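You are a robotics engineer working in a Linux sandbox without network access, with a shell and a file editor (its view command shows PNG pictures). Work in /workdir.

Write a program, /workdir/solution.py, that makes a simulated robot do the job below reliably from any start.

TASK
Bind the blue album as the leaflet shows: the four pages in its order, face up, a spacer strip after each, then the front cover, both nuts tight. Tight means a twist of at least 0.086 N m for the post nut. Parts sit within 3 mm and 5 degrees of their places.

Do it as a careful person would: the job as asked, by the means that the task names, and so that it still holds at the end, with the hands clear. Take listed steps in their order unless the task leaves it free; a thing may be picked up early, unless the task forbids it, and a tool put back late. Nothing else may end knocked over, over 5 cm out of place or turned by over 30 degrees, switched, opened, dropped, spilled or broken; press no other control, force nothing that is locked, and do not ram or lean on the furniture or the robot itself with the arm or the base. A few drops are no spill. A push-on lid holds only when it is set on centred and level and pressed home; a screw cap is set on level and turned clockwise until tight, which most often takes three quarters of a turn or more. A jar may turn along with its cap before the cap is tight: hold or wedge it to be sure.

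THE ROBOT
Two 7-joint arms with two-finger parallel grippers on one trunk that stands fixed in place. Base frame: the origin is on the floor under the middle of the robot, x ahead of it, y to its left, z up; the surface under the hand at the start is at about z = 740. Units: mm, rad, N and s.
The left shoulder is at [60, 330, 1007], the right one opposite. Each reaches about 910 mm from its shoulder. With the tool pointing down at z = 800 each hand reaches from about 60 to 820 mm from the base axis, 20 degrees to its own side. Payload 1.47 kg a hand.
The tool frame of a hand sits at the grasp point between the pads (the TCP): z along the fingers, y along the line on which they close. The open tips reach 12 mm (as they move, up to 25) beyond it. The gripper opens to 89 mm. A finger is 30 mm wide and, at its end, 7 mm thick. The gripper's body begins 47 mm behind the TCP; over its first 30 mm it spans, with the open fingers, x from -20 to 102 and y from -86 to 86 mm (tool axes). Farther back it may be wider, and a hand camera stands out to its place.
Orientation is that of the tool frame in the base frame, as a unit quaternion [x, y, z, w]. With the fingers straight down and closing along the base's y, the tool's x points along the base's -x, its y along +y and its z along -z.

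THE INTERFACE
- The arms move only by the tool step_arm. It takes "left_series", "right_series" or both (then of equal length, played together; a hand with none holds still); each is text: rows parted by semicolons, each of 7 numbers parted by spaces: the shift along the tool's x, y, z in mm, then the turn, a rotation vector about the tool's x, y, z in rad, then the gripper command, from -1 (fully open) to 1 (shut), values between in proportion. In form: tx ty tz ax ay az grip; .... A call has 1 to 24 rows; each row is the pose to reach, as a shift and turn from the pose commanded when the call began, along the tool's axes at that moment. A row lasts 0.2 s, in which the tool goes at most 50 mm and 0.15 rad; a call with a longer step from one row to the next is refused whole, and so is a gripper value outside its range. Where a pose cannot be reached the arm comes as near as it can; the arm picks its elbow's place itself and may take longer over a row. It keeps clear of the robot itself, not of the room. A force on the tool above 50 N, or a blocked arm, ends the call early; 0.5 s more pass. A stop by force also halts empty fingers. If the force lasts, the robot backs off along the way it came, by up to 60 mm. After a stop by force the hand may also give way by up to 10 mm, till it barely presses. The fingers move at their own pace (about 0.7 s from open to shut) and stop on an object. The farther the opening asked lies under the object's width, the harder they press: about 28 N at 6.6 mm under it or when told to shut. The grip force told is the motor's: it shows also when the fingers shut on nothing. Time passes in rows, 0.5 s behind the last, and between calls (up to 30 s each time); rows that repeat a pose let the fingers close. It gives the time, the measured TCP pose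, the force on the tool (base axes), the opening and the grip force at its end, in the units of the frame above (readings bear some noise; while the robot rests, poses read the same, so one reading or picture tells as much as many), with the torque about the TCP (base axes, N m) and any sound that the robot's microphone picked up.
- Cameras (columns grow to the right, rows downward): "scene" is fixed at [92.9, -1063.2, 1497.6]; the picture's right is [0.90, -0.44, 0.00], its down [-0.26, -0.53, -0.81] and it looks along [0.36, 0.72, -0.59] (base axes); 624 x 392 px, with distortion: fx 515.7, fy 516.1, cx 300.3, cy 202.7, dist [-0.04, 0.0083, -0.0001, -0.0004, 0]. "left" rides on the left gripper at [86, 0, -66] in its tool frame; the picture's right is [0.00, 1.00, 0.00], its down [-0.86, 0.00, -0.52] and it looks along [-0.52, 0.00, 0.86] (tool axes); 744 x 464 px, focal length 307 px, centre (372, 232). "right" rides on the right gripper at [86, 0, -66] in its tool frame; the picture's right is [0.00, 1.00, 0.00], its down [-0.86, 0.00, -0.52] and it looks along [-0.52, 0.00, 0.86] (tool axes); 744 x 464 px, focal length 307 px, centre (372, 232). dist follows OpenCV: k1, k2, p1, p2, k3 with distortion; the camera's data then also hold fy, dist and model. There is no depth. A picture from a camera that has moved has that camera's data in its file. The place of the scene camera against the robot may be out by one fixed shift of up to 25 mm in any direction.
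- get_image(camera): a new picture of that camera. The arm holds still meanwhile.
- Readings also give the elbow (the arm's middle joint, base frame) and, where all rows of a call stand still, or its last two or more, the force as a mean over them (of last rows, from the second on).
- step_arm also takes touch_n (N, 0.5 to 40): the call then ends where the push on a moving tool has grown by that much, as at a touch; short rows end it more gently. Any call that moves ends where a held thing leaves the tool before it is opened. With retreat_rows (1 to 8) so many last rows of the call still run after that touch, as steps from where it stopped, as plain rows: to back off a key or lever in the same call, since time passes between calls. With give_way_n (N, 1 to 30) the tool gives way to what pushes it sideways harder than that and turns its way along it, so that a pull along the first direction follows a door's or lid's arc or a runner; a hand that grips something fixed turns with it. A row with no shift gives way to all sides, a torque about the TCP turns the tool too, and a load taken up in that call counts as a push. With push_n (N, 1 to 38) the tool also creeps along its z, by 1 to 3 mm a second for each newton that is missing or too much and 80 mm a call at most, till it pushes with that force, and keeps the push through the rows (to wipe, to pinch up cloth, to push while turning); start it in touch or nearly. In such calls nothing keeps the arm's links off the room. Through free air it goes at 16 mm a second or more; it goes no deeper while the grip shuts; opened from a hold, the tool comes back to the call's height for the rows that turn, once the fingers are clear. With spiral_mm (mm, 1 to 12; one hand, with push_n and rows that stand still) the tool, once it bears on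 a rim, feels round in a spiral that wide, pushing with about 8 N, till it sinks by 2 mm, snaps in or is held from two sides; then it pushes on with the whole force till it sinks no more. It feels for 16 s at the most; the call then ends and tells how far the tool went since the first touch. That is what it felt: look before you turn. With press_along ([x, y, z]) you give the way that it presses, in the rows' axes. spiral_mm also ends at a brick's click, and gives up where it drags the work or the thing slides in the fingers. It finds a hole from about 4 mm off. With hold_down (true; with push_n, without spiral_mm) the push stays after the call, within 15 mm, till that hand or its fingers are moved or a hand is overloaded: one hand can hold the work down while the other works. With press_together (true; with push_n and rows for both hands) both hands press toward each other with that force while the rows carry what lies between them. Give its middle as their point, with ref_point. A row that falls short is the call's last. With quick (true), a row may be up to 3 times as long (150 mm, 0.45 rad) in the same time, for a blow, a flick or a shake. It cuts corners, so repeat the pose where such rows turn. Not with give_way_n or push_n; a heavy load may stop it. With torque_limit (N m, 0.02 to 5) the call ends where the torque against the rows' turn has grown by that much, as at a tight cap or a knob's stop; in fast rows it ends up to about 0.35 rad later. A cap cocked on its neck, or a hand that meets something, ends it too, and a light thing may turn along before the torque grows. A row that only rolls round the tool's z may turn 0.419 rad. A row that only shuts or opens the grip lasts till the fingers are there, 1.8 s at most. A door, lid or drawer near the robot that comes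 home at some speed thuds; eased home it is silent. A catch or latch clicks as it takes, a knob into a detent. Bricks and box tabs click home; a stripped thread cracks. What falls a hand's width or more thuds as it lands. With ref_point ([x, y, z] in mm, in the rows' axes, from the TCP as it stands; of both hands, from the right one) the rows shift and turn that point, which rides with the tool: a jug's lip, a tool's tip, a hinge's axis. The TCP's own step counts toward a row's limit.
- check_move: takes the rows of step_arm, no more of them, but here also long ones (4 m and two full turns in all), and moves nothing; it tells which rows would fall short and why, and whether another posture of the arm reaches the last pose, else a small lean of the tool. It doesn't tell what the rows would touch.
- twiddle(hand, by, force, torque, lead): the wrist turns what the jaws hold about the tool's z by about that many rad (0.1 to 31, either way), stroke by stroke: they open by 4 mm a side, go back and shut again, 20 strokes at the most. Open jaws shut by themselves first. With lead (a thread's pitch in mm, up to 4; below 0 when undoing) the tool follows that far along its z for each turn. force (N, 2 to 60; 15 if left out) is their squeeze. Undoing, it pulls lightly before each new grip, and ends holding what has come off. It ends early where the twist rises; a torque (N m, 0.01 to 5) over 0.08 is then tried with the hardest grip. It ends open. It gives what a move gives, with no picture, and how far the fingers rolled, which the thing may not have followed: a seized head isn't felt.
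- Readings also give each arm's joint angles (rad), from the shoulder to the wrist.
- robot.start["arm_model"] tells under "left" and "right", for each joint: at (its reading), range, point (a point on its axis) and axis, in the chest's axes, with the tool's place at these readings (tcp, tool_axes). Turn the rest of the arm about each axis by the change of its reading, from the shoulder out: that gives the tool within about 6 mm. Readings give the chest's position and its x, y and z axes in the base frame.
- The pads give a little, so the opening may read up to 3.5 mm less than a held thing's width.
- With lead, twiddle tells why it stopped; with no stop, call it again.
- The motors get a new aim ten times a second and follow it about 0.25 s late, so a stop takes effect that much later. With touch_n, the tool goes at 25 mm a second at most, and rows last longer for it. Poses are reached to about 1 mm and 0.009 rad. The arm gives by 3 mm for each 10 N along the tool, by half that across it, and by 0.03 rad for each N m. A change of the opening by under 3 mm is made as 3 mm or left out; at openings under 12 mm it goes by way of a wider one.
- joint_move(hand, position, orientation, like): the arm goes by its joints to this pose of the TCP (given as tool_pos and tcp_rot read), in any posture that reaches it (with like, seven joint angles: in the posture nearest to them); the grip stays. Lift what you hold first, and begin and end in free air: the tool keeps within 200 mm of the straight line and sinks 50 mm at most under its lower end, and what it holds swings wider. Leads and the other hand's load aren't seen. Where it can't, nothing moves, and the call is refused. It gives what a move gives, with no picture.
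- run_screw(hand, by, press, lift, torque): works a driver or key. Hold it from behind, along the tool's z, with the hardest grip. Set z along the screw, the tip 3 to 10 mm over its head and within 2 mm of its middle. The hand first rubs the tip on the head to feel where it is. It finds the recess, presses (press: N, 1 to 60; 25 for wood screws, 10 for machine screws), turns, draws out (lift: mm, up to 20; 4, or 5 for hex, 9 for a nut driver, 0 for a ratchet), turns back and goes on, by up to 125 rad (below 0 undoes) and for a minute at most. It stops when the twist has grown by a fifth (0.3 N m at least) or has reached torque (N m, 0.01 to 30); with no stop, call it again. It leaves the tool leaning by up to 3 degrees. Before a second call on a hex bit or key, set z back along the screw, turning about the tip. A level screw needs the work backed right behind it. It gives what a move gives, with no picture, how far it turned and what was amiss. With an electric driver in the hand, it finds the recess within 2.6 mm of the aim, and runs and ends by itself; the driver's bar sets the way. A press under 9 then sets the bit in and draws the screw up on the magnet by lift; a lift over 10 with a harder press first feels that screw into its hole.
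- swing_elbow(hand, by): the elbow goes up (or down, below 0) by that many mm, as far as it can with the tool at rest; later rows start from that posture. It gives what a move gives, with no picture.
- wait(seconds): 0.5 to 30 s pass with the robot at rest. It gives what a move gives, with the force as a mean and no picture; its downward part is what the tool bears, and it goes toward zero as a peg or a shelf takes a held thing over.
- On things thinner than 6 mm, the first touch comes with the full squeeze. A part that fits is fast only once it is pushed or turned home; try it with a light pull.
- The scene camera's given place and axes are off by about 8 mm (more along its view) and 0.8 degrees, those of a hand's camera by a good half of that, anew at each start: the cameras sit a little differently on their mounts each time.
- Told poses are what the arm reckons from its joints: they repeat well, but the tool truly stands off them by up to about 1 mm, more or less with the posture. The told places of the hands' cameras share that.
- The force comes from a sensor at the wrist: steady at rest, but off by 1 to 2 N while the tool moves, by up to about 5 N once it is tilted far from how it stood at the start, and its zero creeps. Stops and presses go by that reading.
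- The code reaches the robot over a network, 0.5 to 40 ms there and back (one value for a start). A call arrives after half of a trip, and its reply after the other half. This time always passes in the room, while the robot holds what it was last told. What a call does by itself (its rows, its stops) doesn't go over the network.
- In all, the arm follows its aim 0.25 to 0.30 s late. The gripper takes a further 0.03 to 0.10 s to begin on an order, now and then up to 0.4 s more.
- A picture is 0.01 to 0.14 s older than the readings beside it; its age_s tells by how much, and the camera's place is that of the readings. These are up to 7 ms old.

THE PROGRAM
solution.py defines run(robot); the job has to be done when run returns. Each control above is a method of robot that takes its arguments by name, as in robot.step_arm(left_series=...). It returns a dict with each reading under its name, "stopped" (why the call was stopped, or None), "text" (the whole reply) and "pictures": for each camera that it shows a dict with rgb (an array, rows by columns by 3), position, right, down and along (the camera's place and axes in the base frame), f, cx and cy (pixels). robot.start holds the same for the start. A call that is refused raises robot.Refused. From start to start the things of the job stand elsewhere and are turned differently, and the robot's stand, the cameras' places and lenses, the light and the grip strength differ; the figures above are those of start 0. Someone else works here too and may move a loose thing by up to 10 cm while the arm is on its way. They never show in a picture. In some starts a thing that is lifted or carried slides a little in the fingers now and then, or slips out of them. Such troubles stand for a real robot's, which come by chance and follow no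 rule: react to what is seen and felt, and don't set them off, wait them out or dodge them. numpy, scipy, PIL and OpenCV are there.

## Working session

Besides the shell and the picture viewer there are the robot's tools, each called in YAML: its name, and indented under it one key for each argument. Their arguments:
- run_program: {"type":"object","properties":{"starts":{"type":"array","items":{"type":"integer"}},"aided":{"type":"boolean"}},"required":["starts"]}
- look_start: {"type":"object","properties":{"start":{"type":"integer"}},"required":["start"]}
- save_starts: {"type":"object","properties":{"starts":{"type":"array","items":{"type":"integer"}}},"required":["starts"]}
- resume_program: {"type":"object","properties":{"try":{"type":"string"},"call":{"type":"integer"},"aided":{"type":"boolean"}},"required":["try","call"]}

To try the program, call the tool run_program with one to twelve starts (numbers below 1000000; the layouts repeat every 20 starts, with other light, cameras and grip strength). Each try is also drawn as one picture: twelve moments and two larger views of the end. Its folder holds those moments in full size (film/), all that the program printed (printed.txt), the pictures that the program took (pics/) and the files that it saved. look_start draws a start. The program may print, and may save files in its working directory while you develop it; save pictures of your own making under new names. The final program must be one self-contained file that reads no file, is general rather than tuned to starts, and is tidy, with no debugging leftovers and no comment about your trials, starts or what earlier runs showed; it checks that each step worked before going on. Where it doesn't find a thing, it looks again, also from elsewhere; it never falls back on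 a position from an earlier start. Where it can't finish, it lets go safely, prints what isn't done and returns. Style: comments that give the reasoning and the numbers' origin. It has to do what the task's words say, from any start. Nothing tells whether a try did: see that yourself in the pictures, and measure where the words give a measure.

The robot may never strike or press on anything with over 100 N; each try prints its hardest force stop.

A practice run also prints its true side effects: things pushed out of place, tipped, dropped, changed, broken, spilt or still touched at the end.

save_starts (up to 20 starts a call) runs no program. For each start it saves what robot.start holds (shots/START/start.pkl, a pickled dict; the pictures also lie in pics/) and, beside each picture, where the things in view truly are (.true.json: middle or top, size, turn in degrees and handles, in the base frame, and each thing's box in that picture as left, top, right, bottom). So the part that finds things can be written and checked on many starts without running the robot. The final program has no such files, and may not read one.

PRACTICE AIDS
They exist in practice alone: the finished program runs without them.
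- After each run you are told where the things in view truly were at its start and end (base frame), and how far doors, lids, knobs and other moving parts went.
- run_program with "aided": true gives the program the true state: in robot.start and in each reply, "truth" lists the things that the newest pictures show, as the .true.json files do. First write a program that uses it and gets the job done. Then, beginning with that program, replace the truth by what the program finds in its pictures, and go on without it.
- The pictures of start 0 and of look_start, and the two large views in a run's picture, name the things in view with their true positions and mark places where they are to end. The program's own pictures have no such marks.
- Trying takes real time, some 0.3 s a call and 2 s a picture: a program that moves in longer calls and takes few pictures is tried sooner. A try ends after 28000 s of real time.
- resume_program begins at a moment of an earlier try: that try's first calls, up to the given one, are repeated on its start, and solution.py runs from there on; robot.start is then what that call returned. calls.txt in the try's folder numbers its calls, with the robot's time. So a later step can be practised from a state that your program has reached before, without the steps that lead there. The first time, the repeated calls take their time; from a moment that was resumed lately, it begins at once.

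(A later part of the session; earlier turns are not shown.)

```bash
cd /workdir; cat src/p1_vision.py src/p2_parts.py
```

```text
import itertools

import cv2
import numpy as np
from scipy.ndimage import gaussian_filter1d
from scipy.optimize import least_squares
from scipy.spatial.transform import Rotation

# ---------------------------------------------------------------- poses (4 x 4, mm)


def pose(at=(0, 0, 0), turn=(0, 0, 0)):
    """The pose with this place and this rotation vector (rad)."""
    T = np.eye(4)
    T[:3, :3] = Rotation.from_rotvec(turn).as_matrix()
    T[:3, 3] = at
    return T


def level(x, y, z, yaw=0.0):
    """A level pose, turned by yaw degrees."""
    return pose((x, y, z), (0, 0, np.radians(yaw)))


def shifted(T, x=0.0, y=0.0, z=0.0):
    """T moved along the base's axes."""
    return pose((x, y, z)) @ T


def inv(T):
    return np.linalg.inv(T)


def apply(T, points):
    return np.asarray(points, float) @ T[:3, :3].T + T[:3, 3]


def distance(A, B):
    return np.linalg.norm(A[:3, 3] - B[:3, 3])


def turn_of(T):
    return Rotation.from_matrix(T[:3, :3]).as_rotvec()


def yaw_of(T):
    return np.degrees(np.arctan2(T[1, 0] - T[0, 1], T[0, 0] + T[1, 1]))


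def tilt_of(T):
    return np.degrees(np.arccos(np.clip(T[2, 2], -1, 1)))


def wrap(degrees, period=360):
    return (degrees + period / 2) % period - period / 2


def grid(xs, ys, z=0.0):
    """Points on a plane, as rows (ys) by columns (xs) by 3."""
    x, y = np.meshgrid(xs, ys)
    return np.dstack([x, y, np.full(x.shape, z)])


# ---------------------------------------------------------------- edge models
# An edge model is an array of rows: point (3), outward normal (3), sign, foot. The sign is 1
# where the inside is the brighter side, -1 where it is the darker, 0 where that depends on
# what lies behind. An edge with foot 1 counts only if its side wall faces the camera, one with
# foot -1 only if it doesn't: of a thin wall just the outer edge can be told.


def polygon(corners, z=0.0, sign=0, foot=0, pitch=4.0):
    """Edge points along an anticlockwise polygon; the corners, where edges blur, are left out."""
    corners = np.asarray(corners, float)
    rows = []
    for a, b in zip(corners, np.roll(corners, -1, 0)):
        length = np.linalg.norm(b - a)
        along = (b - a) / length
        count = max(2, round(length / pitch))
        for s in np.linspace(2, length - 2, count):
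            rows.append([*(a + s * along), z, along[1], -along[0], 0, sign, foot])
    return np.array(rows)


def rectangle(x0, x1, y0, y1, **how):
    return polygon([(x0, y0), (x1, y0), (x1, y1), (x0, y1)], **how)


def hexagon(x, y, flats, **how):
    """A hexagon, flats mm across, with two of its flats facing along y."""
    a = np.radians(np.arange(6) * 60)
    return polygon(np.c_[np.cos(a), np.sin(a)] * flats / np.sqrt(3) + (x, y), **how)


def circle(x, y, radius, z=0.0, sign=0, foot=0, count=14):
    a = np.arange(count) * 2 * np.pi / count
    return np.array([[x + radius * c, y + radius * s, z, c, s, 0, sign, foot]
                     for c, s in zip(np.cos(a), np.sin(a))])


def slab(x0, x1, y0, y1, thick, pitch):
    """A sheet's silhouette."""
    return np.vstack([rectangle(x0, x1, y0, y1, foot=-1, pitch=pitch),
                      rectangle(x0, x1, y0, y1, z=-thick, foot=1, pitch=pitch)])


def printed_hexagon(x, y, flats, width, z=0.0):
    """A bright line along a hexagon: an outer and an inner edge."""
    return np.vstack([hexagon(x, y, flats + width, z=z, sign=1, pitch=6),
                      hexagon(x, y, flats - width, z=z, sign=-1, pitch=6)])


def photo(outer, inner):
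    """A photo's white border."""
    return np.vstack([rectangle(*outer, sign=1), rectangle(*inner, sign=-1)])


def upper_edges(model):
    """The edges in or near the plane of a part's top."""
    return model[(np.abs(model[:, 2]) < 7) & (model[:, 7] < 1)]


# The parts' measures were taken from rectified close-ups. A part's frame lies on its top face,
# midway between its holes; x runs through the holes, a sheet reaches out along -y.
POST_X = 32.0        # posts and holes are 64 mm apart
POST_HEIGHT = 60.0   # above the back cover's face
BACK_THICK = 4.0
BOSS_Y, BOSS_FLATS, BOSS_HEIGHT = -82.0, 30.0, 9.0   # the hexagon on every sheet: its handle
HOLES = np.vstack([circle(x, 0, 3.7) for x in (-POST_X, POST_X)])
BOSS = printed_hexagon(0, BOSS_Y, 15.6, 1.1, z=BOSS_HEIGHT)
PAGE = np.vstack([slab(-55, 55, -144, 10, 3, pitch=6), HOLES, BOSS])
PAGE_A = np.vstack([PAGE, photo((-43.3, 12.8, -61.4, -13.7), (-37.8, 9.6, -58.1, -17.0)),
                    photo((0.2, 45.4, -138.3, -100.9), (5.0, 42.6, -135.3, -103.7))])
PAGE_B = np.vstack([PAGE, photo((-12.4, 44.1, -61.4, -13.7), (-6.7, 40.9, -58.1, -17.0)),
                    photo((-44.6, 0.2, -138.3, -100.9), (-40.0, -2.6, -135.3, -103.7))])
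COVER = np.vstack([slab(-58, 58, -148, 12, 4, pitch=4), HOLES, BOSS] + [
    printed_hexagon(x, y, 29.6, 1.6)
    for x, y in ((30, -65.4), (30, -98.6), (0.5, -48.9), (0.5, -115.2))])
STRIP = np.vstack([rectangle(-52, 52, -9, 9, pitch=2.5), HOLES,
                   rectangle(-52, 52, -9, 9, z=-9, foot=1)])
STRIP_EDGE = np.vstack([rectangle(-52, 52, -4.5, 4.5, pitch=2.5),
                        rectangle(-52, 52, -4.5, 4.5, z=-18, foot=1)])
# Of a nut, what faces up shines, and the rest hardly shows. Upright that is its top; upside
# down its head's underside, hub and bore; on its side the walls of head (toward -x) and hub.
NUT = circle(0, 0, 12.1, count=48)
NUT_BELOW = np.vstack([circle(0, 0, 12.1, count=32), circle(0, 0, 3.2, z=6, sign=-1)])
NUT_SIDE = polygon([(-5, -12), (5, -12), (5, -7.5), (11, -7.5), (11, 7.5), (5, 7.5), (5, 12),
                    (-5, 12)], pitch=1.5)   # its frame lies 6 mm over the axis
NUT_SIDE[:, 2] = np.sqrt(np.where(NUT_SIDE[:, 0] > 5, 7.5, 12) ** 2 - NUT_SIDE[:, 1] ** 2) - 6
# The back cover: its cream endpaper, and its rim, whose wide side tells where the posts are.
ENDPAPER = rectangle(-52, 52, -142, -12, sign=1, pitch=3)
BACK = np.vstack([ENDPAPER, rectangle(-58, 58, -148, 12, pitch=12)])

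# ---------------------------------------------------------------- seeing


def finger_reach(width):
    """How far the tips stand beyond the TCP at this opening (felt on a table top)."""
    return np.interp(width, (0, 26, 40, 60, 89), (25.0, 25.2, 24.4, 21.3, 12.4))


# A finger's pad and the links behind it, as boxes. From and to: along the tool's x, outward from
# the pad's face, and back from the tip.
FINGER = (((-16, 17), (-1, 8), (-1, 42)), ((-16, 19), (-1, 13), (13, 45)),
          ((-14, 22), (0, 24), (30, 58)), ((-14, 22), (5, 60), (50, 75)))


class View:
    """A hand camera's picture with the camera's pose; the fingers' region is masked."""

    def __init__(self, picture, camera, tool, width, cast=1.0):
        self.rgb = (picture["rgb"] / cast).astype(np.float32)
        self.focal = picture["f"]
        self.centre = np.array([picture["cx"], picture["cy"]]) - 0.5   # to pixel indices
        self.camera, self.tool = camera, tool
        self.free = np.ones(self.rgb.shape[:2], np.uint8)
        tip = finger_reach(width)
        for side, box in itertools.product((-1, 1), FINGER):
            corners = [(x, side * (width / 2 + y), tip - z) for x, y, z in itertools.product(*box)]
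            hull = cv2.convexHull(self.project(apply(tool, corners)).astype(np.int32))
            cv2.fillConvexPoly(self.free, hull, 0)

    def project(self, points):
        """Pixels of base points; those behind the camera land far outside the picture."""
        q = apply(inv(self.camera), points)
        return np.where(q[..., 2:] > 5, self.focal * q[..., :2] / np.maximum(q[..., 2:], 5)
                        + self.centre, -1e4)

    def sample(self, pixels, image=None):
        pixels = np.asarray(pixels, np.float32)
        return cv2.remap(self.rgb if image is None else image, pixels[..., 0], pixels[..., 1],
                         cv2.INTER_LINEAR)

    def sees(self, pixels):
        return self.sample(np.reshape(pixels, (1, -1, 2)), self.free)[0] > 0

    def colour(self, T, points):
        """The median colour at these points of a part, or None if few of them show."""
        pixels = self.project(apply(T, points)).reshape(-1, 2)
        seen = self.sees(pixels)
        if seen.mean() < 0.25:
            return None
        return np.median(self.sample(pixels[seen][None])[0], 0) + 1

    def search(self, model, plane, half, yaws, count=1, cell=1.5):
        """Where the model fits best on a plane, within half mm of the plane's origin.

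        The picture is rectified onto the plane and the model's edge directions are correlated
        with the picture's. Directions of log-colour gradients don't depend on the light.
        Gives (score, pose) pairs, best first; 1 would be a perfect match.
        """
        model = upper_edges(model)
        middle = (model[:, :2].min(0) + model[:, :2].max(0)) / 2
        points = (model[:, :2] - middle) @ (1, 1j) / cell
        normals = model[:, 3:5] @ (1, 1j)
        radius, span = int(np.abs(points).max()) + 2, int(half / cell)
        size = 2 * (radius + span) + 1
        axis = (np.arange(2 * size) - size + 0.5) * cell / 2   # twice as fine, against aliasing
        pixels = self.project(apply(plane, grid(axis, axis)))
        flat = cv2.resize(self.sample(pixels), (size, size), interpolation=cv2.INTER_AREA)
        seen = cv2.erode(self.sample(pixels, self.free)[::2, ::2], np.ones((5, 5)))
        flat = np.log(flat + 10)
        slope = (cv2.Sobel(flat, -1, 1, 0) + 1j * cv2.Sobel(flat, -1, 0, 1)) / 8
        # Squaring makes an edge and its opposite alike; a slope of 4 % a cell counts half.
        field = (slope ** 2).mean(2) / ((np.abs(slope) ** 2).mean(2) + 0.04 ** 2) * seen
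        field = cv2.GaussianBlur(np.dstack([field.real, field.imag]).astype(np.float32), (0, 0), 0.6)
        best = np.full((2 * span + 1,) * 2, -1, np.float32)
        best_yaw = np.zeros_like(best)
        for yaw in yaws:
            spin = np.exp(1j * np.radians(yaw))
            at, way = points * spin, (normals * spin) ** 2 / len(points)
            stamp = np.zeros((2 * radius + 1, 2 * radius + 1, 2), np.float32)
            np.add.at(stamp, (np.rint(at.imag).astype(int) + radius,
                              np.rint(at.real).astype(int) + radius), np.c_[way.real, way.imag])
            score = cv2.matchTemplate(field, stamp, cv2.TM_CCORR)
            best_yaw[score > best] = yaw
            best = np.maximum(best, score)
        found = []
        for _ in range(count):
            row, column = np.unravel_index(best.argmax(), best.shape)
            T = level((column - span) * cell, (row - span) * cell, 0, best_yaw[row, column])
            found.append((float(best[row, column]), plane @ T @ pose((*-middle, 0))))
            cv2.circle(best, (int(column), int(row)), int(12 / cell), -1, -1)
        return found

    def edges(self, model, T, reach):
        """For each model point in sight: the nearest clear edge across it, within reach px."""
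        points, normals = apply(T, model[:, :3]), model[:, 3:6] @ T[:3, :3].T
        facing = np.sign(((self.camera[:3, 3] - points) * normals).sum(1) - 10)
        pixels = self.project(points)
        along = self.project(points + 0.1 * np.cross(T[:3, 2], normals)) - pixels
        along /= np.linalg.norm(along, axis=1, keepdims=True) + 1e-9
        across = along[:, ::-1] * (1, -1)
        across *= np.sign(((self.project(points + 0.1 * normals) - pixels) * across).sum(1))[:, None]
        shown = ((facing * model[:, 7] >= 0) & self.sees(pixels + (reach + 1) * across)
                 & self.sees(pixels - (reach + 1) * across))
        model, pixels, along, across = model[shown], pixels[shown], along[shown], across[shown]
        if not len(model):
            return model, pixels, across, np.zeros(0), np.zeros(0)
        steps = np.arange(-reach - 2.5, reach + 2.51, 0.5)
        line = pixels[:, None] + steps[:, None] * across[:, None]
        profile = sum(self.sample(line + k * along[:, None]) for k in (-1.5, -0.5, 0.5, 1.5)) / 4
        slope = gaussian_filter1d(profile, 1.4, axis=1, order=1, mode="nearest") * 2
        sign = model[:, 6:7]
        strength = np.where(sign == 0, np.sqrt((slope ** 2).mean(2)), -sign * slope.mean(2))
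        before, here, after = strength[:, :-2], strength[:, 1:-1], strength[:, 2:]
        steps = steps[1:-1]
        # Contrast against the local brightness; past 15 % a pixel an edge is as good as any.
        contrast = here / (profile.mean(2)[:, 1:-1] + 20)
        merit = np.tanh(contrast / 0.15) * np.exp(-0.5 * (steps / (0.8 * reach)) ** 2)
        merit *= (here >= before) & (here > after) & (np.abs(steps) <= reach)
        pick = np.arange(len(model)), merit.argmax(1)
        bend = np.minimum(before[pick] - 2 * here[pick] + after[pick], -1e-6)
        offset = steps[pick[1]] + np.clip(0.25 * (before[pick] - after[pick]) / bend, -0.25, 0.25)
        trust = np.clip((contrast[pick] - 0.015) / 0.035, 0, 1) * (merit[pick] > 0)
        return model, pixels, across, offset, trust


def fit(views, model, T, slack, reaches=(6, 4, 3, 2, 2), shift=(0, 0, 0)):
    """Refines a part's pose on the edges in one or more views; gives the pose and its support.

    slack says how far T may be off: mm along and degrees about the part's own axes. The fit
    starts from T with this shift. The support is the share of the model's points in sight that
    have an edge within a pixel; in the two best views, as the part may be hidden in others.
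    """
    slack = np.array(slack, float) * np.repeat((1, np.pi / 180), 3)
    hub = pose((*model[:, :2].mean(0), 0))
    change = np.append(shift, np.zeros(3))

    def moved(step):
        return T @ hub @ pose(step[:3], step[3:]) @ inv(hub)

    def miss(step):
        at = moved(step)
        return np.concatenate([((view.project(apply(at, points[:, :3])) - pixels) * across).sum(1)
                               - offset for view, points, pixels, across, offset, _ in sights])

    for reach in reaches:
        sights = [(view, *view.edges(model, moved(change), reach)) for view in views]
        sights = [sight for sight in sights if len(sight[1]) >= 0.25 * len(model)]
        if len(sights) < min(2, len(views)):
            return T, 0.0
        trust = np.concatenate([sight[-1] for sight in sights])
        for _ in range(4):
            error = miss(change)
            slopes = np.array([miss(change + 1e-3 * e) - error for e in np.eye(6)]).T / 1e-3
            weight = trust / (1 + (error / (0.25 * reach)) ** 2) ** 2
            change = change - np.linalg.solve(
                slopes.T @ (weight[:, None] * slopes) + np.diag(slack ** -2),
                slopes.T @ (weight * error) + change / slack ** 2)
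    hits = np.split(trust * (np.abs(miss(change)) < 1),
                    np.cumsum([len(sight[1]) for sight in sights])[:-1])
    return moved(change), float(np.mean(sorted(map(np.mean, hits))[-2:]))


# ---------------------------------------------------------------- the parts

# Colours as the hand cameras show them once the endpaper is balanced to its cream.
COLOURS = {"pink": (175, 85, 135), "yellow": (191, 167, 83), "black": (60, 60, 61),
           "teal": (60, 141, 146), "blue": (57, 65, 93), "wood": (164, 130, 93),
           "steel": (151, 150, 152), "cream": (205, 200, 180)}


def off_colour(rgb, name):
    """How far a colour is from a named one in log colour; brightness doesn't count."""
    return np.inf if rgb is None else float(np.std(np.log(np.divide(rgb, COLOURS[name]))))


class Kind:
    """A kind of loose part, in one of the ways that it can lie: how it looks and is held."""

    def __init__(self, name, colour, model, thick, width, period=360, proper=None):
        self.name, self.colour, self.model, self.thick = name, colour, model, thick
        self.width = width     # between the pads
        self.period = period   # the least turn (degrees) after which it looks the same
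        self.proper = proper or self   # the same part, lying the right way up
        self.is_sheet = width == BOSS_FLATS
        low, high = model[:, :2].min(0), model[:, :2].max(0)
        self.middle = np.append((low + high) / 2, 0)
        self.corners = grid(*np.array([low, high]).T).reshape(-1, 3)
        self.top = grid(*np.linspace(low, high, 24).T).reshape(-1, 3)   # what a hand can run into
        if self.is_sheet:
            self.top = np.vstack([self.top, hexagon(0, BOSS_Y, BOSS_FLATS, z=BOSS_HEIGHT)[:, :3]])
        outline = upper_edges(model[model[:, 6] == 0])
        self.face = outline[:, :3] - 4 * outline[:, 3:6]   # the margin: it is plain on all parts
        # Where the finger tips go: beside a sheet's boss, or down at another part's foot.
        self.handle = pose((0, BOSS_Y, 0) if self.is_sheet else (0, 0, -thick))

    def slack(self, shift, lift, tilt):
        """How far a fit may move it; a round part has no turn, and one view of a nut no tilt."""
        tilt = tilt if self.proper is not POST_NUT or tilt > 5 else 0.3
        return shift, shift, lift, tilt, tilt, 5 if self.period > 90 else 0.01

    def has_colour(self, view, T):
        """Whether the part at T has this kind's colour. Light and shade shift one by up to 0.06."""
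        rgb = view.colour(T, self.face)
        nearest = min(off_colour(rgb, kind.colour) for kind in KINDS)
        if off_colour(rgb, self.colour) >= min(nearest + 0.03, 0.15):
            return False
        if self is not POST_NUT:
            return True
        # A nut that lies upside down has the same rim, but shows its dark bore.
        middle = view.sample(view.project(apply(T, grid(range(-5, 6), range(-5, 6))))).mean(2)
        return np.percentile(middle, 4) > 0.6 * rgb.mean()

    def locate(self, view, T, slack, shifts):
        """The best fit from T and from T shifted in these ways, and its support.

        A single start may take a wall's foot for its top edge. Of like fits the nearest wins.
        """
        fits = [(*fit([view], self.model, T, self.slack(*slack), shift=shift), np.linalg.norm(shift))
                for shift in shifts]
        return max(fits, key=lambda found: found[1] - 0.015 * found[2])[:2]

    def confirm(self, view, T, slack):
        """The part's pose if it lies within about 5 mm of T, else None.

        True fits have a support over 0.75, false ones mostly under 0.5.
        """
        T, support = self.locate(view, T, slack, grid((0, -3, 3), (0, -3, 3)).reshape(-1, 3))
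        log('confirm', self.name, round(support, 2), show(T), self.has_colour(view, T))  #DBG
        return T if support > 0.62 and self.has_colour(view, T) else None


PAGES = {colour: Kind(colour + " page", colour, model, 3, BOSS_FLATS) for colour, model in
         (("pink", PAGE_A), ("yellow", PAGE_B), ("black", PAGE_A), ("teal", PAGE_B))}
FRONT = Kind("front cover", "blue", COVER, 4, BOSS_FLATS)
SPACER = Kind("spacer strip", "wood", STRIP, 9, 18, period=180)
POST_NUT = Kind("post nut", "steel", NUT, 16, 24.5, period=4)
KINDS = [*PAGES.values(), FRONT, SPACER, POST_NUT]
ON_EDGE = Kind("strip on its edge", "wood", STRIP_EDGE, 18, 9, period=180, proper=SPACER)
UPSET = [ON_EDGE, Kind("nut on its side", "steel", NUT_SIDE, 18, 24.5, proper=POST_NUT),
         Kind("nut upside down", "steel", NUT_BELOW, 10, 24.5, period=4, proper=POST_NUT)]


def candidates(view, kind, plane, half, count):
    """Scored guesses at parts whose top lies in this plane, within half mm of its origin."""
    guesses = view.search(kind.model, plane, half, range(0, kind.period, 4), count,
                          cell=2 if kind.is_sheet else 1.5)
    # A nut scores over 0.65; the squares of the board's grid, which are as wide, up to 0.45.
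    return [guess for guess in guesses if kind is not POST_NUT or guess[0] > 0.55]


def best_fits(views, guesses, slack, reaches):
    """Fits (kind, pose) guesses; of those that hold up, the best one claims each place."""
    found = []
    for kind, T in guesses:
        T, support = fit(views, kind.model, T, kind.slack(*slack), reaches)
        if len(views) > 1 and support > 0.55: log('  fit', kind.name, round(support, 2), show(T), [kind.has_colour(view, T) for view in views])  #DBG
        if support > 0.7 and np.mean([kind.has_colour(view, T) for view in views]) >= 0.5:
            found.append((kind.is_sheet, support, kind, T))
    parts = []   # sheets go first, as their spines can pass for strips
    for *_, kind, T in sorted(found, key=lambda entry: entry[:2], reverse=True):
        if all(distance(T, other) > 17 for _, other in parts):
            parts.append((kind, T))
    return parts


def find_lying(view, centre, half):
    """All parts that lie level within half mm of centre, a pose on the surface that bears them."""
    guesses = [(kind, T) for kind in KINDS for _, T in candidates(
        view, kind, centre @ pose((0, 0, kind.thick)), half, 2 if kind.is_sheet else 5)]
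    return best_fits([view], guesses, (5, 1, 1), (6, 4, 3, 2, 2))


def find_askew(views, wanted, centre, tilt):
    """Parts of one kind within 100 mm of centre, up to 70 mm higher, tilted by tilt +- 15 degrees."""
    lean = np.radians(tilt)
    ways = np.linspace(0, 2 * np.pi, 6 + tilt // 5 if tilt else 1, endpoint=False)
    # Planes 20 mm apart miss a part's size in the picture by 4 % at most.
    heights = np.arange(-100 * np.sin(lean), 70 + 70 * np.sin(lean), 20)
    planes = [centre @ pose(turn=lean * np.array([np.cos(way), np.sin(way), 0])) @ pose((0, 0, z))
              for way in ways for z in heights]
    kinds = [wanted] + [kind for kind in UPSET if kind.proper is wanted and not tilt]
    guesses = []
    for kind, view in itertools.product(kinds, views[::2] if tilt else views):
        scored = [(score, T) for plane in planes for score, T in view.search(
            kind.model, plane @ pose((0, 0, kind.thick)), 100, range(0, kind.period, 6), 3,
            cell=3 if kind.is_sheet else 1.5)
            if -15 < T[2, 3] - centre[2, 3] < 100 and kind.has_colour(view, T)]
        spots = []   # each thing turns up in many planes: two guesses a spot in the picture will do
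        for _, T in sorted(scored, key=lambda guess: -guess[0]):
            spot = view.project(apply(T, kind.middle))
            if len(spots) < 8 and sum(np.linalg.norm(spot - other) < 15 for other in spots) < 2:
                spots.append(spot)
                guesses.append((kind, T))
    return best_fits(views, guesses, (8, 15, 10), (12, 8, 6, 4, 3, 2, 2))


# ---------------------------------------------------------------- the leaflet
# The leaflet's frame lies in the middle of its lower edge, x to the reader's right, y up the
# sheet, which leans at 60 degrees. Its steps stand in rows of five panels.
PANEL = np.array([81.6, 88.3])


def panel(step):
    """The middle of a step's panel."""
    row, column = divmod(step - 1, 5)
    return PANEL * (column - 2, 2.5 - row) + (0, 8)


def find_leaflet(view, ink, album):
    """The pose beyond the album at which the ink best matches the layout, and that match."""
    cell = 4.0
    xs, ys = np.arange(-204, 205, cell), np.arange(12, 270, cell)
    drawings = [(*panel(step) - (0, 11), 35, 23) for step in range(1, 12)]
    drawings += [(-38, 50, 48, 33), (124, 46, 54, 38)]   # the bound album's two pictures
    x, y, _ = grid(xs, ys).transpose(2, 0, 1)
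    layout = sum(np.hypot((x - cx) / rx, (y - cy) / ry) < 1 for cx, cy, rx, ry in drawings)
    band = grid(np.arange(-504, 505, cell), ys)   # 300 mm more to either side
    best = None, -1
    for ahead, yaw in itertools.product(np.arange(80, 280, 5), np.arange(-30, 31, 2.5)):
        T = level(album[0, 3] + ahead, album[1, 3] - 70, album[2, 3] - 13, yaw - 90) \
            @ pose(turn=(np.radians(60), 0, 0))   # its foot is on the table, 13 mm lower
        match = cv2.matchTemplate(view.sample(view.project(apply(T, band)), ink),
                                  layout.astype(np.float32), cv2.TM_CCOEFF_NORMED)[0]
        if match.max() > best[1]:
            best = T @ pose((cell * match.argmax() - 300, 0, 0)), match.max()
    return best


def read_leaflet(view, album):
    """The leaflet's pose and the pages in its order (steps 2, 4, 6, 8); None if that isn't clear."""
    # Dividing by the paper round each pixel takes out shadows and the colour of the light.
    smooth = cv2.GaussianBlur(view.rgb, (0, 0), 0.7) + 1
    tint = smooth / cv2.morphologyEx(smooth, cv2.MORPH_CLOSE, np.ones((45, 45)))
    T, match = find_leaflet(view, np.minimum(1 - tint.min(2), 0.5) * view.free, album)
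    # The new page is a slanted patch in the middle of its panel; each pixel there votes for
    # the nearest page colour, or for none if it is nearer the pale colours of the photos.
    patch = grid(np.linspace(-28, 28, 25), np.linspace(-11, 11, 11)).reshape(1, -1, 3) \
        @ np.array([[1, -0.17, 0], [0.35, 1, 0], [0, 0, 1]])
    palette = np.array([COLOURS[name] for name in PAGES] + [(190, 190, 190), (150, 120, 100)]) / 255
    votes = []
    for step in (2, 4, 6, 8):
        pixels = view.project(apply(T, patch + (*panel(step) - (2, 1), 0)))
        seen = view.sample(pixels, tint)[0][view.sees(pixels)]
        nearest = np.linalg.norm(seen[:, None] - palette, axis=2).argmin(1)
        votes.append(np.bincount(nearest, minlength=6)[:4] / patch.shape[1])
    order = np.argmax(votes, axis=1)
    log('leaflet', round(float(match), 2), show(T), np.round(votes, 2).tolist())  #DBG
    if match < 0.45 or len(set(order)) < 4 or np.max(votes, axis=1).min() < 0.12:
        return None
    return T, [list(PAGES.values())[k] for k in order]
```

```bash
cd /workdir; cat src/p3_hand.py
```

```text
# ---------------------------------------------------------------- a hand

# A hand's pose is kept upright here: the tool's frame turned over, so that a hand that points
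# down is a level pose with its camera on the -x side, and a grasp is part pose @ offset.
OVER = np.diag([-1.0, 1, -1, 1])
FULL_OPENING = 88.8
TIP = 25.5   # TCP to finger tips that close on a part
# From the arm model: the wrist lies 247 mm behind the TCP and 76 mm off the tool's axis, and
# 649 mm from the shoulder when the arm is straight. Work keeps a margin to that.
WRIST_BEHIND, WRIST_ASIDE, WRIST_REACH = 247.0, 76.0, 630.0
# Elbow out to the side: clear of the shoulder's singular posture, in which joints 1 and 3 wind
# up against their ends, and with room in the last joint. The arms are mirror images.
ELBOW_OUT = [-1.1, 0.6, 1.5, 2.1, -0.7, 1.1, -2.5]


def leaning(degrees, along=0.0):
    """A hand that stands on the origin's plane, leaning toward its camera's side.

    The tips are 30 mm wide, so a leaning hand stands on their corners.
    """
    lean = np.radians(degrees)
    return pose((along, 0, 0), (0, -lean, 0)) @ pose((0, 0, TIP + 15 * np.tan(abs(lean))))


def clashes(T, opening, points):
    """How many of these points a hand would meet, or have in its camera's way, on its way down to T."""
    x, y, z = apply(inv(T), points).T
    outward = np.abs(y) - opening / 2
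    met = (np.abs(x + 41) < 66) & (np.abs(y) < 90) & (z > 42)   # the body and the camera
    met |= (np.abs(x + 49) < 37) & (np.abs(y) < 14) & (z > -1.4 * x - 28)   # the line of sight
    for (front, back), (inner, outer), (start, _) in FINGER:
        # With 1 mm to spare; standing on a 3 mm page does no harm.
        met |= ((front - 1 < -x) & (-x < back + 1) & (inner - 1 < outward) & (outward < outer + 2)
                & (z > max(start - 2, 4) - TIP))
    return np.count_nonzero(met)


class Unfinished(Exception):
    """The job can't go on; the text says why."""


class Hand:
    def __init__(self, robot, name):
        self.robot, self.name = robot, name
        self.side = 1 if name == "left" else -1
        self.shoulder = np.add(robot.start["chest position"],
                               robot.start["arm_model"][name]["point"][0])
        self.mount = np.eye(4)   # the camera's true pose in its told one
        self.cast = np.ones(3)   # the colour cast of its pictures
        self.album = None        # the back cover's pose as this arm measures it
        self.read(robot.start)
        self.opening = self.width

    def read(self, reply):
        self.pose = pose(reply[self.name + "_tool_pos"],
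                         Rotation.from_quat(reply[self.name + "_tcp_rot"]).as_rotvec()) @ OVER
        self.width = reply[self.name + "_grip_width"]
        self.force = np.array(reply[self.name + "_contact_force"])
        self.joints = np.array(reply[self.name + "_joint angles"])
        return reply

    def overreach(self, T):
        """By how many mm the pose is too far from the shoulder; below 0 it is in reach."""
        way = apply(T, (0, 0, WRIST_BEHIND)) - self.shoulder
        along = way @ T[:3, 2]
        across = np.linalg.norm(way - along * T[:3, 2])
        return np.hypot(along, across - WRIST_ASIDE) - WRIST_REACH

    def within_reach(self, T):
        """T, drawn toward the shoulder as far as needed."""
        inward = (self.shoulder - T[:3, 3])[:2]
        while self.overreach(T) > 0:
            T = shifted(T, *(5 * inward / np.linalg.norm(inward)))
        return T

    def unwound(self, T):
        """A pose's yaw as this wrist gets there: its travel lies nearly all toward its own side."""
        return wrap(yaw_of(T) - 135 * self.side) + 135 * self.side

    def suits(self, T):
        """Whether the pose is in reach, and 20 degrees or more within the wrist's travel."""
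        return self.overreach(T) < 0 and -20 < self.side * self.unwound(T) < 270

    def path(self, stations, step):
        """Poses from here through the stations, step mm and 0.13 rad apart at most."""
        # The last joint reads about -2.3 at a yaw of 0; that tells which way the wrist is wound.
        wound = self.side * np.degrees(self.joints[6] + 2.3)
        yaw = wound + wrap(yaw_of(self.pose) - wound)
        poses = []
        for start, end in zip((self.pose, *stations), stations):
            spin = wrap(yaw_of(end) - yaw)
            if abs(spin) > 15:
                spin = self.unwound(end) - yaw
            lean, last_lean = (turn_of(level(0, 0, 0, -yaw_of(T)) @ T) for T in (start, end))
            turn = abs(np.radians(spin)) + np.linalg.norm(last_lean - lean)
            way = end[:3, 3] - start[:3, 3]
            count = int(max(np.linalg.norm(way) / step, turn / 0.13)) + 1
            poses += [level(*(start[:3, 3] + s * way), yaw + s * spin)
                      @ pose(turn=lean + s * (last_lean - lean))
                      for s in np.arange(1, count + 1) / count]
            yaw += spin
        return poses

    def play(self, poses, **guards):
        """One call of step_arm through these poses; gives None, or why it was stopped."""
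        grip = 1 - 2 * self.opening / FULL_OPENING
        rows = []
        for T in poses:
            step = OVER @ inv(self.pose) @ T @ OVER
            rows.append(" ".join(f"{v:.4f}" for v in (*step[:3, 3], *turn_of(step), grip)))
        series = {self.name + "_series": "; ".join(rows)}
        return self.read(self.robot.step_arm(**series, **guards))["stopped"]

    def go(self, *stations, step=40.0, **guards):
        """Moves through these poses; gives None, or why the move was stopped."""
        poses = self.path(stations, step)
        poses.append(poses[-1])   # a row at rest: the arm follows 0.3 s late
        for first in range(0, len(poses), 22):   # 22 rows turn less than half a turn
            stopped = self.play(poses[first:first + 22], **guards)
            if stopped:
                return stopped
        return None

    def is_at(self, T, mm=4.0, degrees=2.0):
        return (distance(self.pose, T) < mm
                and np.degrees(np.linalg.norm(turn_of(inv(T) @ self.pose))) < degrees)

    def settle(self, T, point=(0, 0, 0)):
        """Moves to T, so that this point, which rides with the hand, is as true as can be had.

        The arm follows its aim in steps of about 1 mm and half a degree, and the readings show
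        them. So half a step is what can be asked for in the end.
        """
        stopped = self.go(T)
        for tolerance in (0.35, 0.45, 0.5, 0.55, 0.6, 0.7):
            miss = apply(T, point) - apply(self.pose, point)
            square = self.is_at(T, np.inf, 0.45)
            if stopped or (square and np.abs(miss[:2]).max() < tolerance):
                break
            stopped = self.go(shifted(self.pose, *miss) if square else T)
        return self.is_at(T, 2.5, 1.2)

    def lower(self, z, step, touch_n):
        """Straight down to this height or to a touch; tells whether it got (nearly) there."""
        self.go(shifted(self.pose, z=z - self.pose[2, 3]), step=step, touch_n=touch_n)
        return self.pose[2, 3] < z + 1.5

    def rub(self, radius):
        """Rises 1.5 mm from a touch and circles down by 3: a hole that caught slips over its post.

        The robot's own spiral presses with 8 N, which would lever a sheet out of the fingers.
        """
        angles = np.arange(20) * np.pi / 4
        self.play([shifted(self.pose, radius * np.cos(a), radius * np.sin(a), z)
                   for a, z in zip(angles, np.linspace(1.5, -1.5, 20))]
                  + 2 * [shifted(self.pose, z=-1.5)])

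    def grip(self, opening):
        self.opening = opening
        return self.play([self.pose])

    def holds(self, width):
        """Whether the shut fingers stand at a part of this width."""
        return self.opening == 0 and abs(self.width - width) < 2.5

    def look(self):
        picture = self.robot.get_image(camera=self.name)["pictures"][self.name]
        axes = np.array([picture["right"], picture["down"], picture["along"]]).T
        told = pose(picture["position"], Rotation.from_matrix(axes).as_rotvec())
        return View(picture, told @ self.mount, self.pose @ OVER, self.width, self.cast)

    def raised(self, z):
        """The hand's pose, lifted to this height if it is lower."""
        return shifted(self.pose, z=max(z - self.pose[2, 3], 0))

    def elbow_is_out(self):
        return self.joints[1] > 0.2 and self.joints[0] < 0.8 and 0.4 < self.joints[2] < 2.5

    def park(self):
        """To a place before its own shoulder, clear of the other hand's work and the leaflet."""
        home = level(400, 350 * self.side, 980)
        if not self.is_at(home, 10, 5):
            self.go(self.raised(880), home)
        tool = home @ OVER
        # The way by joints is refused if the tool would swing wide; that depends on the elbow.
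        for swing in (0, 150, -60, -60):
            if self.elbow_is_out() and self.is_at(home, 10, 5):
                return
            try:
                if swing:
                    self.read(self.robot.swing_elbow(hand=self.name, by=swing))
                self.read(self.robot.joint_move(
                    hand=self.name, position=tool[:3, 3].tolist(), like=ELBOW_OUT,
                    orientation=Rotation.from_matrix(tool[:3, :3]).as_quat().tolist()))
                log('joint_move', self.name, swing, self.joints)  #DBG
            except self.robot.Refused:
                continue
```

```bash
cd /workdir; sed -n 1,320p src/p4_job.py
```

```text
# ---------------------------------------------------------------- calibration

# Views of the back cover: distance, then yaw, pitch and roll in degrees, then how far aside in
# the picture it lies; for the left hand. They differ widely, so that the camera's mount and the
# cover's place can be told apart. The last is taken from where the sheets are put on.
CALIBRATION_VIEWS = ((215, 0, 0, 0, -100), (200, 0, 0, 22, 0), (230, 0, -18, -15, 0),
                     (200, 120, 18, 0, -40), (200, 60, 10, 0, 60), (215, 0, 0, 0, 70))


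def aim(target, away, yaw, pitch, roll, aside):
    """The hand's pose from which its camera sees the target point."""
    T = level(0, 0, 0, yaw) @ pose(turn=np.radians((roll, pitch, 0)))
    # The camera sits at (-86, 0, 66) in the upright hand and looks along (0.52, 0, -0.86).
    return shifted(T, *(target - apply(T, (-86 + 0.52 * away, aside, 66 - 0.86 * away))))


def calibrate(hand, rough):
    """Finds the camera's true mount, its colour cast and the back cover's pose, all together."""
    paper = grid(np.linspace(-52, 52, 5), np.linspace(-142, -12, 5)).reshape(-1, 3)
    middle = rough @ pose(paper.mean(0))
    sightings = []
    for away, yaw, pitch, roll, aside in CALIBRATION_VIEWS:
        yaw, roll, aside = hand.side * np.array([yaw, roll, aside])
        hand.go(hand.within_reach(aim(middle[:3, 3], away, yaw, pitch, roll, aside)))
        view = hand.look()
        # Two uncalibrated cameras may differ by 15 mm in the height they see.
        guesses = [view.search(ENDPAPER, shifted(middle, z=z), 40, range(-9, 10, 3))[0][1]
                   for z in range(-18, 19, 6)]
        T, support = max((fit([view], ENDPAPER, T, (10, 10, 10, 5, 5, 5), (10, 6, 4, 3, 2, 2))
                          for T in guesses), key=lambda fit: fit[1])
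        log('cal', round(support, 2), hand.joints)  #DBG
        if support > 0.93:
            sightings.append((view, T))
    if len(sightings) < 4:
        return False

    def misses(x):
        seen_as = [view.camera @ inv(pose(x[:3], x[3:6])) @ inv(view.camera) @ level(*x[6:])
                   for view, _ in sightings]
        return np.ravel([view.project(apply(A, paper)) - view.project(apply(T, paper))
                         for A, (view, T) in zip(seen_as, sightings)])

    best = least_squares(misses, [0] * 6 + [*rough[:3, 3], yaw_of(rough)])
    log('CAL', hand.name, best.x[:3].round(2), np.degrees(best.x[3:6]).round(2), show(level(*best.x[6:])), best.fun.std().round(2))  #DBG
    if best.fun.std() > 1.1:   # px; the arm's own errors leave up to 0.9
        return False
    hand.mount = hand.mount @ pose(best.x[:3], best.x[3:6])
    hand.album = level(*best.x[6:])
    cream = np.median([view.colour(T, 0.8 * paper + 0.2 * paper.mean(0))
                       for view, T in sightings], 0) / COLOURS["cream"]
    hand.cast = hand.cast * cream / cream.mean()
    # What error is left in mount and arm cancels if the cover is measured once more from about
    # where the held parts will be measured.
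    hand.go(hand.within_reach(hand.album @ level(10, -50, 115)))
    T, support = fit([hand.look()], ENDPAPER, hand.album, (3, 3, 0.5, 0.5, 0.5, 2))
    log('near', round(support, 2), show(T))  #DBG
    hand.album = level(*T[:3, 3], yaw_of(T))
    return support > 0.85


# ---------------------------------------------------------------- the job

CLEAR = 110.0     # TCP height over the back cover at which finger tips and load pass the posts
PLAY = 14.0       # the fingers open 7 mm a side, which keeps them off most neighbours
NUT_SPARE = 4.0   # the tips stay this far above a nut's foot, so they never rub the cover
TWIST = 0.15      # N m: well over the 0.086 asked for, and half of what the thread bears
ATTEMPTS = 15     # for each part
# In the back cover's frame: the board measures 330 by 780 mm and is 9 mm thick. A part can lie
# up to 10 cm beyond the outermost places on it.
BOARD_MIDDLE = np.array([-75, -68, -BACK_THICK])
WORK_AREA = (215, 460)
# What a hand must keep off besides the parts: the posts, the 6 mm blocks at the cover's corners,
# and the board, taken 2 mm low as the heights seen err.
FIXTURES = np.vstack([circle(x, 0, 3, POST_HEIGHT)[:, :3] for x in (-POST_X, POST_X)]
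                     + [grid(np.linspace(x, x + 28, 6), np.linspace(y, y + 28, 6), 2).reshape(-1, 3)
                        for x in (-67, 39) for y in (-157, -7)]
                     + [grid(range(-165, 166, 8), range(-390, 391, 8), -2).reshape(-1, 3) + BOARD_MIDDLE])


def off_album(point):
    """How far a point, given in the back cover's frame, lies outside the cover's outline."""
    return np.linalg.norm(point[:2] - np.clip(point[:2], *FRONT.corners[[0, -1], :2]))


class Binder:
    def __init__(self, robot):
        self.robot = robot
        self.hands = [Hand(robot, "left"), Hand(robot, "right")]
        self.loose = []   # (kind, pose) of the loose parts as last seen
        self.bound = []   # (kind, pose in the back cover's frame) of what is on the posts
        self.load = None  # (hand, kind, hold, the pose it was taken from) while a part is held
        self.leaflet = None
        self.misses = 0   # how often in a row picking up has failed

    # ------------------------------------------------------------ getting about

    def use(self, hand):
        """Clears the way for this hand and sees that its arm is in a good posture."""
        for other in self.hands:
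            if other is not hand or not hand.elbow_is_out():
                other.park()

    def travel(self, hand, T, opening=0, step=40.0):
        """To T with this opening, on a way above the posts; tells whether the hand got there."""
        clear = hand.album[2, 3] + CLEAR
        if opening != hand.opening and hand.pose[2, 3] < clear - 10:
            hand.go(hand.raised(clear))   # fingers that open beside the album can hook it
        hand.opening = opening
        stopped = hand.go(hand.raised(max(clear, T[2, 3])), shifted(T, z=max(clear - T[2, 3], 0)),
                          T, step=step)
        if stopped or not hand.is_at(T): log('TRAVEL', stopped, show(hand.pose), show(T), hand.joints)  #DBG
        return not stopped and hand.is_at(T)

    def look_at(self, hand, point, height, yaw=0):
        """A picture with this point well clear of the fingers; the TCP is height mm over it."""
        self.use(hand)
        self.travel(hand, hand.within_reach(level(*point, yaw) @ pose((10, 0, height))), FULL_OPENING)
        return hand.look()

    # ------------------------------------------------------------ looking round

    def find_back_cover(self):
        """The back cover's rough pose, from an uncalibrated camera."""
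        for hand, x, y in itertools.product(self.hands, (480, 400), (0, 180)):
            self.use(hand)
            hand.go(level(x, y * hand.side, 980))
            view = hand.look()
            # The board is 9 mm thick and lies on the surface at z = 740.
            for _, T in view.search(BACK, level(x + 40, y * hand.side, 749 + BACK_THICK), 220,
                                    range(0, 180, 4), count=3, cell=2):
                T, support = fit([view], ENDPAPER, T, (10, 10, 3, 1, 1, 5), (8, 6, 4, 3, 2, 2))
                # The endpaper looks the same both ways round. Beside it, the end with the posts
                # is cover for 24 mm and the other for 6; the cover is bluer than the board.
                ends = [(A, view.colour(A, grid(range(-20, 21, 5), (-2, 2, 6))))
                        for A in (T, T @ level(0, -154, 0, 180))]
                log('back', round(support, 2), show(T), [e[1] for e in ends])  #DBG
                if support > 0.85 and all(rgb is not None for _, rgb in ends):
                    T, _ = max(ends, key=lambda end: end[1][2] / end[1][1])
                    return level(*T[:3, 3], yaw_of(T))
        raise Unfinished("the back cover wasn't found")

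    def get_bearings(self):
        """Calibrates both hands and reads the leaflet; gives the pages in its order."""
        for hand in self.hands:
            hand.opening = FULL_OPENING
            hand.park()
        rough, reading = self.find_back_cover(), None
        for hand in self.hands:
            self.use(hand)
            if not (calibrate(hand, rough) or calibrate(hand, rough)):
                raise Unfinished(f"the {hand.name} camera couldn't be calibrated")
            for aside in (0, 120, -120):
                if not reading:
                    # Tipped up far enough that the steps show above the fingers.
                    hand.go(hand.within_reach(pose(rough[:3, 3] + (10, aside - 70, 270),
                                                   (0, np.radians(-42), 0))))
                    reading = read_leaflet(hand.look(), hand.album)
            self.scan(hand, hand.album[:3, 3] + (-160, 250 * hand.side - 68, 0))
        if not reading:
            raise Unfinished("the leaflet couldn't be read")
        self.leaflet, order = reading
        return order

    def is_loose(self, hand, kind, T):
        """Whether a part seen at T may be picked up: it can lie there, and isn't bound yet."""
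        T = inv(hand.album) @ T
        middle, foot = apply(T, kind.middle), apply(T, kind.corners - (0, 0, kind.thick))[:, 2].min()
        highest = POST_HEIGHT + 10 if off_album(middle) < 30 else 20   # else it would float
        if np.any(np.abs(middle - BOARD_MIDDLE)[:2] > WORK_AREA) or not -22 < foot < highest:
            return False
        if kind is POST_NUT:   # one on a post may have taken the thread, and would lift the album
            return np.hypot(abs(T[0, 3]) - POST_X, T[1, 3]) > 9
        return not any(kind is other and distance(T, place) < 7 for other, place in self.bound)

    def note(self, hand, seen):
        """Enters parts in the list of loose ones, in place of what it said; gives the new ones."""
        def same(kind, T, parts):
            return any(kind.proper is other.proper and (kind.is_sheet or distance(T, U) < 17)
                       for other, U in parts)

        seen = [(kind, T) for kind, T in seen if self.is_loose(hand, kind, T)]
        log('seen', [(k.name, show(T)) for k, T in seen])  #DBG
        new = [kind for kind, T in seen if not same(kind, T, self.loose)]
        self.loose = seen + [part for part in self.loose if not same(*part, seen)]
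        return new

    def scan(self, hand, point, yaw=0):
        """Looks for parts that lie flat on the board round a point; gives the kinds newly seen."""
        centre = level(*point[:2], hand.album[2, 3] - BACK_THICK)
        view = self.look_at(hand, centre[:3, 3], 205, yaw)
        # What shows in the album's place is its top, seen as if it lay lower.
        return self.note(hand, [(kind, T) for kind, T in find_lying(view, centre, 290)
                                if off_album(apply(inv(hand.album) @ T, kind.middle))])

    def find_fallen(self, hand, kind, point):
        """Looks from four sides for a part near this point that may lie any way, and on anything."""
        centre = level(*point[:2], hand.album[2, 3] - BACK_THICK)
        views = [self.look_at(hand, centre[:3, 3], 215, yaw * hand.side) for yaw in (0, 85, 170, 255)]
        return any(self.note(hand, find_askew(views, kind.proper, centre, tilt)) for tilt in (0, 22, 46))

    def search(self, kind):
        """Looks over the board, one view a step: from above first, then from all sides."""
        for (x, y, yaw), hand in itertools.product(
                ((-160, 250, 0), (-40, 330, 0), (-120, 70, 0), (-250, 330, 0), (-80, 130, 90)), self.hands):
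            yield self.scan(hand, hand.album[:3, 3] + (x, y * hand.side - 68, 0), yaw * hand.side)
        for y, x, hand in itertools.product((90, 250, 400), (0, -170), self.hands):
            yield self.find_fallen(hand, kind, hand.album[:3, 3] + (x, y * hand.side - 68, 0))
        raise Unfinished(f"no {kind.name} was found")

    def recall(self, wanted):
        """Takes a part off the list, searching for one if need be; gives how it lies, and its pose."""
        search = self.search(wanted)
        while not any(kind.proper is wanted for kind, _ in self.loose):
            next(search)
        # The newest goes first, unless another has fallen on other things and is in their way.
        index = max((T[2, 3] - kind.thick > self.hands[0].album[2, 3], -n)
                    for n, (kind, T) in enumerate(self.loose) if kind.proper is wanted)[1]
        return self.loose.pop(-index)

    # ------------------------------------------------------------ picking up

    def obstacles(self, hand):
        """Points on the tops of everything about."""
        things = self.loose + [(kind, hand.album @ place) for kind, place in self.bound]
        return np.vstack([apply(T, kind.top) for kind, T in things] + [
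            apply(hand.album, FIXTURES),
            apply(self.leaflet, grid(range(-210, 211, 12), range(0, 300, 12)).reshape(-1, 3))])

    def plan(self, kind, T, places, leans, alongs):
        """The best way to take the part at T to one of these places (given for each hand).

        Gives the clashes, the hand, the part's pose, the hold and the place. A strip or nut looks
        the same when turned, so its pose is turned to suit the wrist.
        """
        options = [((np.inf,), None, None, None, None)]
        step = 60 if kind.is_sheet else max(kind.period, 30)
        for hand in self.hands:
            points = self.obstacles(hand)
            for turn, lean, along, place in itertools.product(range(0, 360, step), leans, alongs, places(hand)):
                turned = level(0, 0, 0, turn)
                part, handle = (T, kind.handle @ turned) if kind.is_sheet else (T @ turned, kind.handle)
                hold = handle @ leaning(lean, along)
                ends = part @ hold, hand.album @ place @ hold
                if all(hand.suits(shifted(E, z=hand.album[2, 3] + CLEAR - E[2, 3])) for E in ends):
                    cost = (clashes(ends[0], kind.width + PLAY, points) // 3, abs(along), abs(lean),
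                            -hand.side * T[1, 3], sum(abs(hand.unwound(E)) for E in ends))
                    options.append((cost, hand, part, hold, place))
        cost, *way = min(options, key=lambda option: option[0])
        log('cost', cost[:3])  #DBG
        return cost[0], *way

    def free_spots(self, hand, kind):
        """Places for a part where the board is clearest, within the reach of both arms.

        An upset nut is turned by 70 degrees: on its side it then falls upright (from 38 degrees
        on), and upside down it falls on its side. The wrist leans outward, away from the album.
        """
        taken = apply(inv(hand.album), self.obstacles(hand))
        taken = taken[taken[:, 2] > -BACK_THICK, :2]
        spots = [(x, y) for x in (-150, -180) for y in range(-380, 250, 20)
                 if -130 < hand.side * apply(hand.album, (x, y, 0))[1] < 260]
        spot = max(spots, key=lambda spot: np.linalg.norm(taken - spot, axis=1).min())
        if kind is not kind.proper:
            return [level(*spot, 20, 90 * hand.side) @ pose(turn=(0, np.radians(70), 0))]
        return [level(*spot, kind.thick - BACK_THICK, yaw) @ pose(-kind.middle)
                for yaw in ((0,) if kind.is_sheet else (0, 180))]

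    def fetch(self, wanted, place):
        """One try at picking up a part, or at laying it better first; tells whether it is held."""
        kind, T = self.recall(wanted)
        if self.misses < 2 and kind is not ON_EDGE:
            if kind is wanted:
                # Leaning about the line of closing draws the wrist back, which lengthens the reach.
                clash, hand, part, hold, _ = self.plan(
                    kind, T, lambda hand: [place], (0,) if kind is POST_NUT else (0, 7, 14),
                    (0, -20, 20) if kind is SPACER else (0,))
                if not clash:
                    return self.pick_up(kind, hand, part, hold)
            # Any hold will do to lay it aside.
            slide = {SPACER: 20, POST_NUT: 4}.get(wanted, 0)
            clash, hand, part, hold, spot = self.plan(
                kind, T, lambda hand: self.free_spots(hand, kind), (0, -22, 22) if kind is wanted else (20,),
                {slide * n for n in range(-2, 3)})
            if not clash:
                log('NOTE relay', kind.name, show(T), show(spot))  #DBG
                if self.pick_up(kind, hand, part, hold):
                    self.find_fallen(hand, kind, self.set_down(hand.album @ spot))
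                return False
        self.drag(kind, T)
        return False

    def drag(self, kind, T):
        """Draws a part clear of the album under the shut finger tips; a strip on its edge topples."""
        self.misses = 0
        middle = apply(T, kind.middle)
        local = apply(inv(self.hands[0].album), middle)
        away = (middle - apply(self.hands[0].album, FRONT.middle))[:2] * (1 if off_album(local) else -1)
        if kind is ON_EDGE:
            away = T[:2, 1] * (T[:2, 1] @ away)
        away = np.append(away / np.linalg.norm(away), 0)
        options = []
        for hand in self.hands:
            points = self.obstacles(hand)
            for yaw, out in itertools.product(range(0, 360, 15), (0, 5, 10)):
                press = level(*(middle + out * away), yaw) @ pose((0, 0, TIP))
                if hand.suits(shifted(press, z=hand.album[2, 3] + CLEAR - press[2, 3])):
                    options.append(((clashes(press, 0, points) // 3, out, -hand.side * middle[1],
                                     -abs(press[:3, 0] @ away)), hand, press))
        if not options:
            raise Unfinished(f"the {kind.name} is out of reach")
        cost, hand, press = min(options, key=lambda option: option[0])
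        log('NOTE drag', kind.name, show(T), hand.name, show(press), away, cost)  #DBG
        self.use(hand)
        if self.travel(hand, shifted(press, z=75)):
            hand.lower(press[2, 3] + 12, step=10, touch_n=4)
            hand.lower(hand.album[2, 3] + TIP - 12, step=2, touch_n=3)
            log('pressed', show(hand.pose), hand.force)  #DBG
            hand.go(shifted(hand.pose, *(45 * away)), step=4, push_n=3)
```

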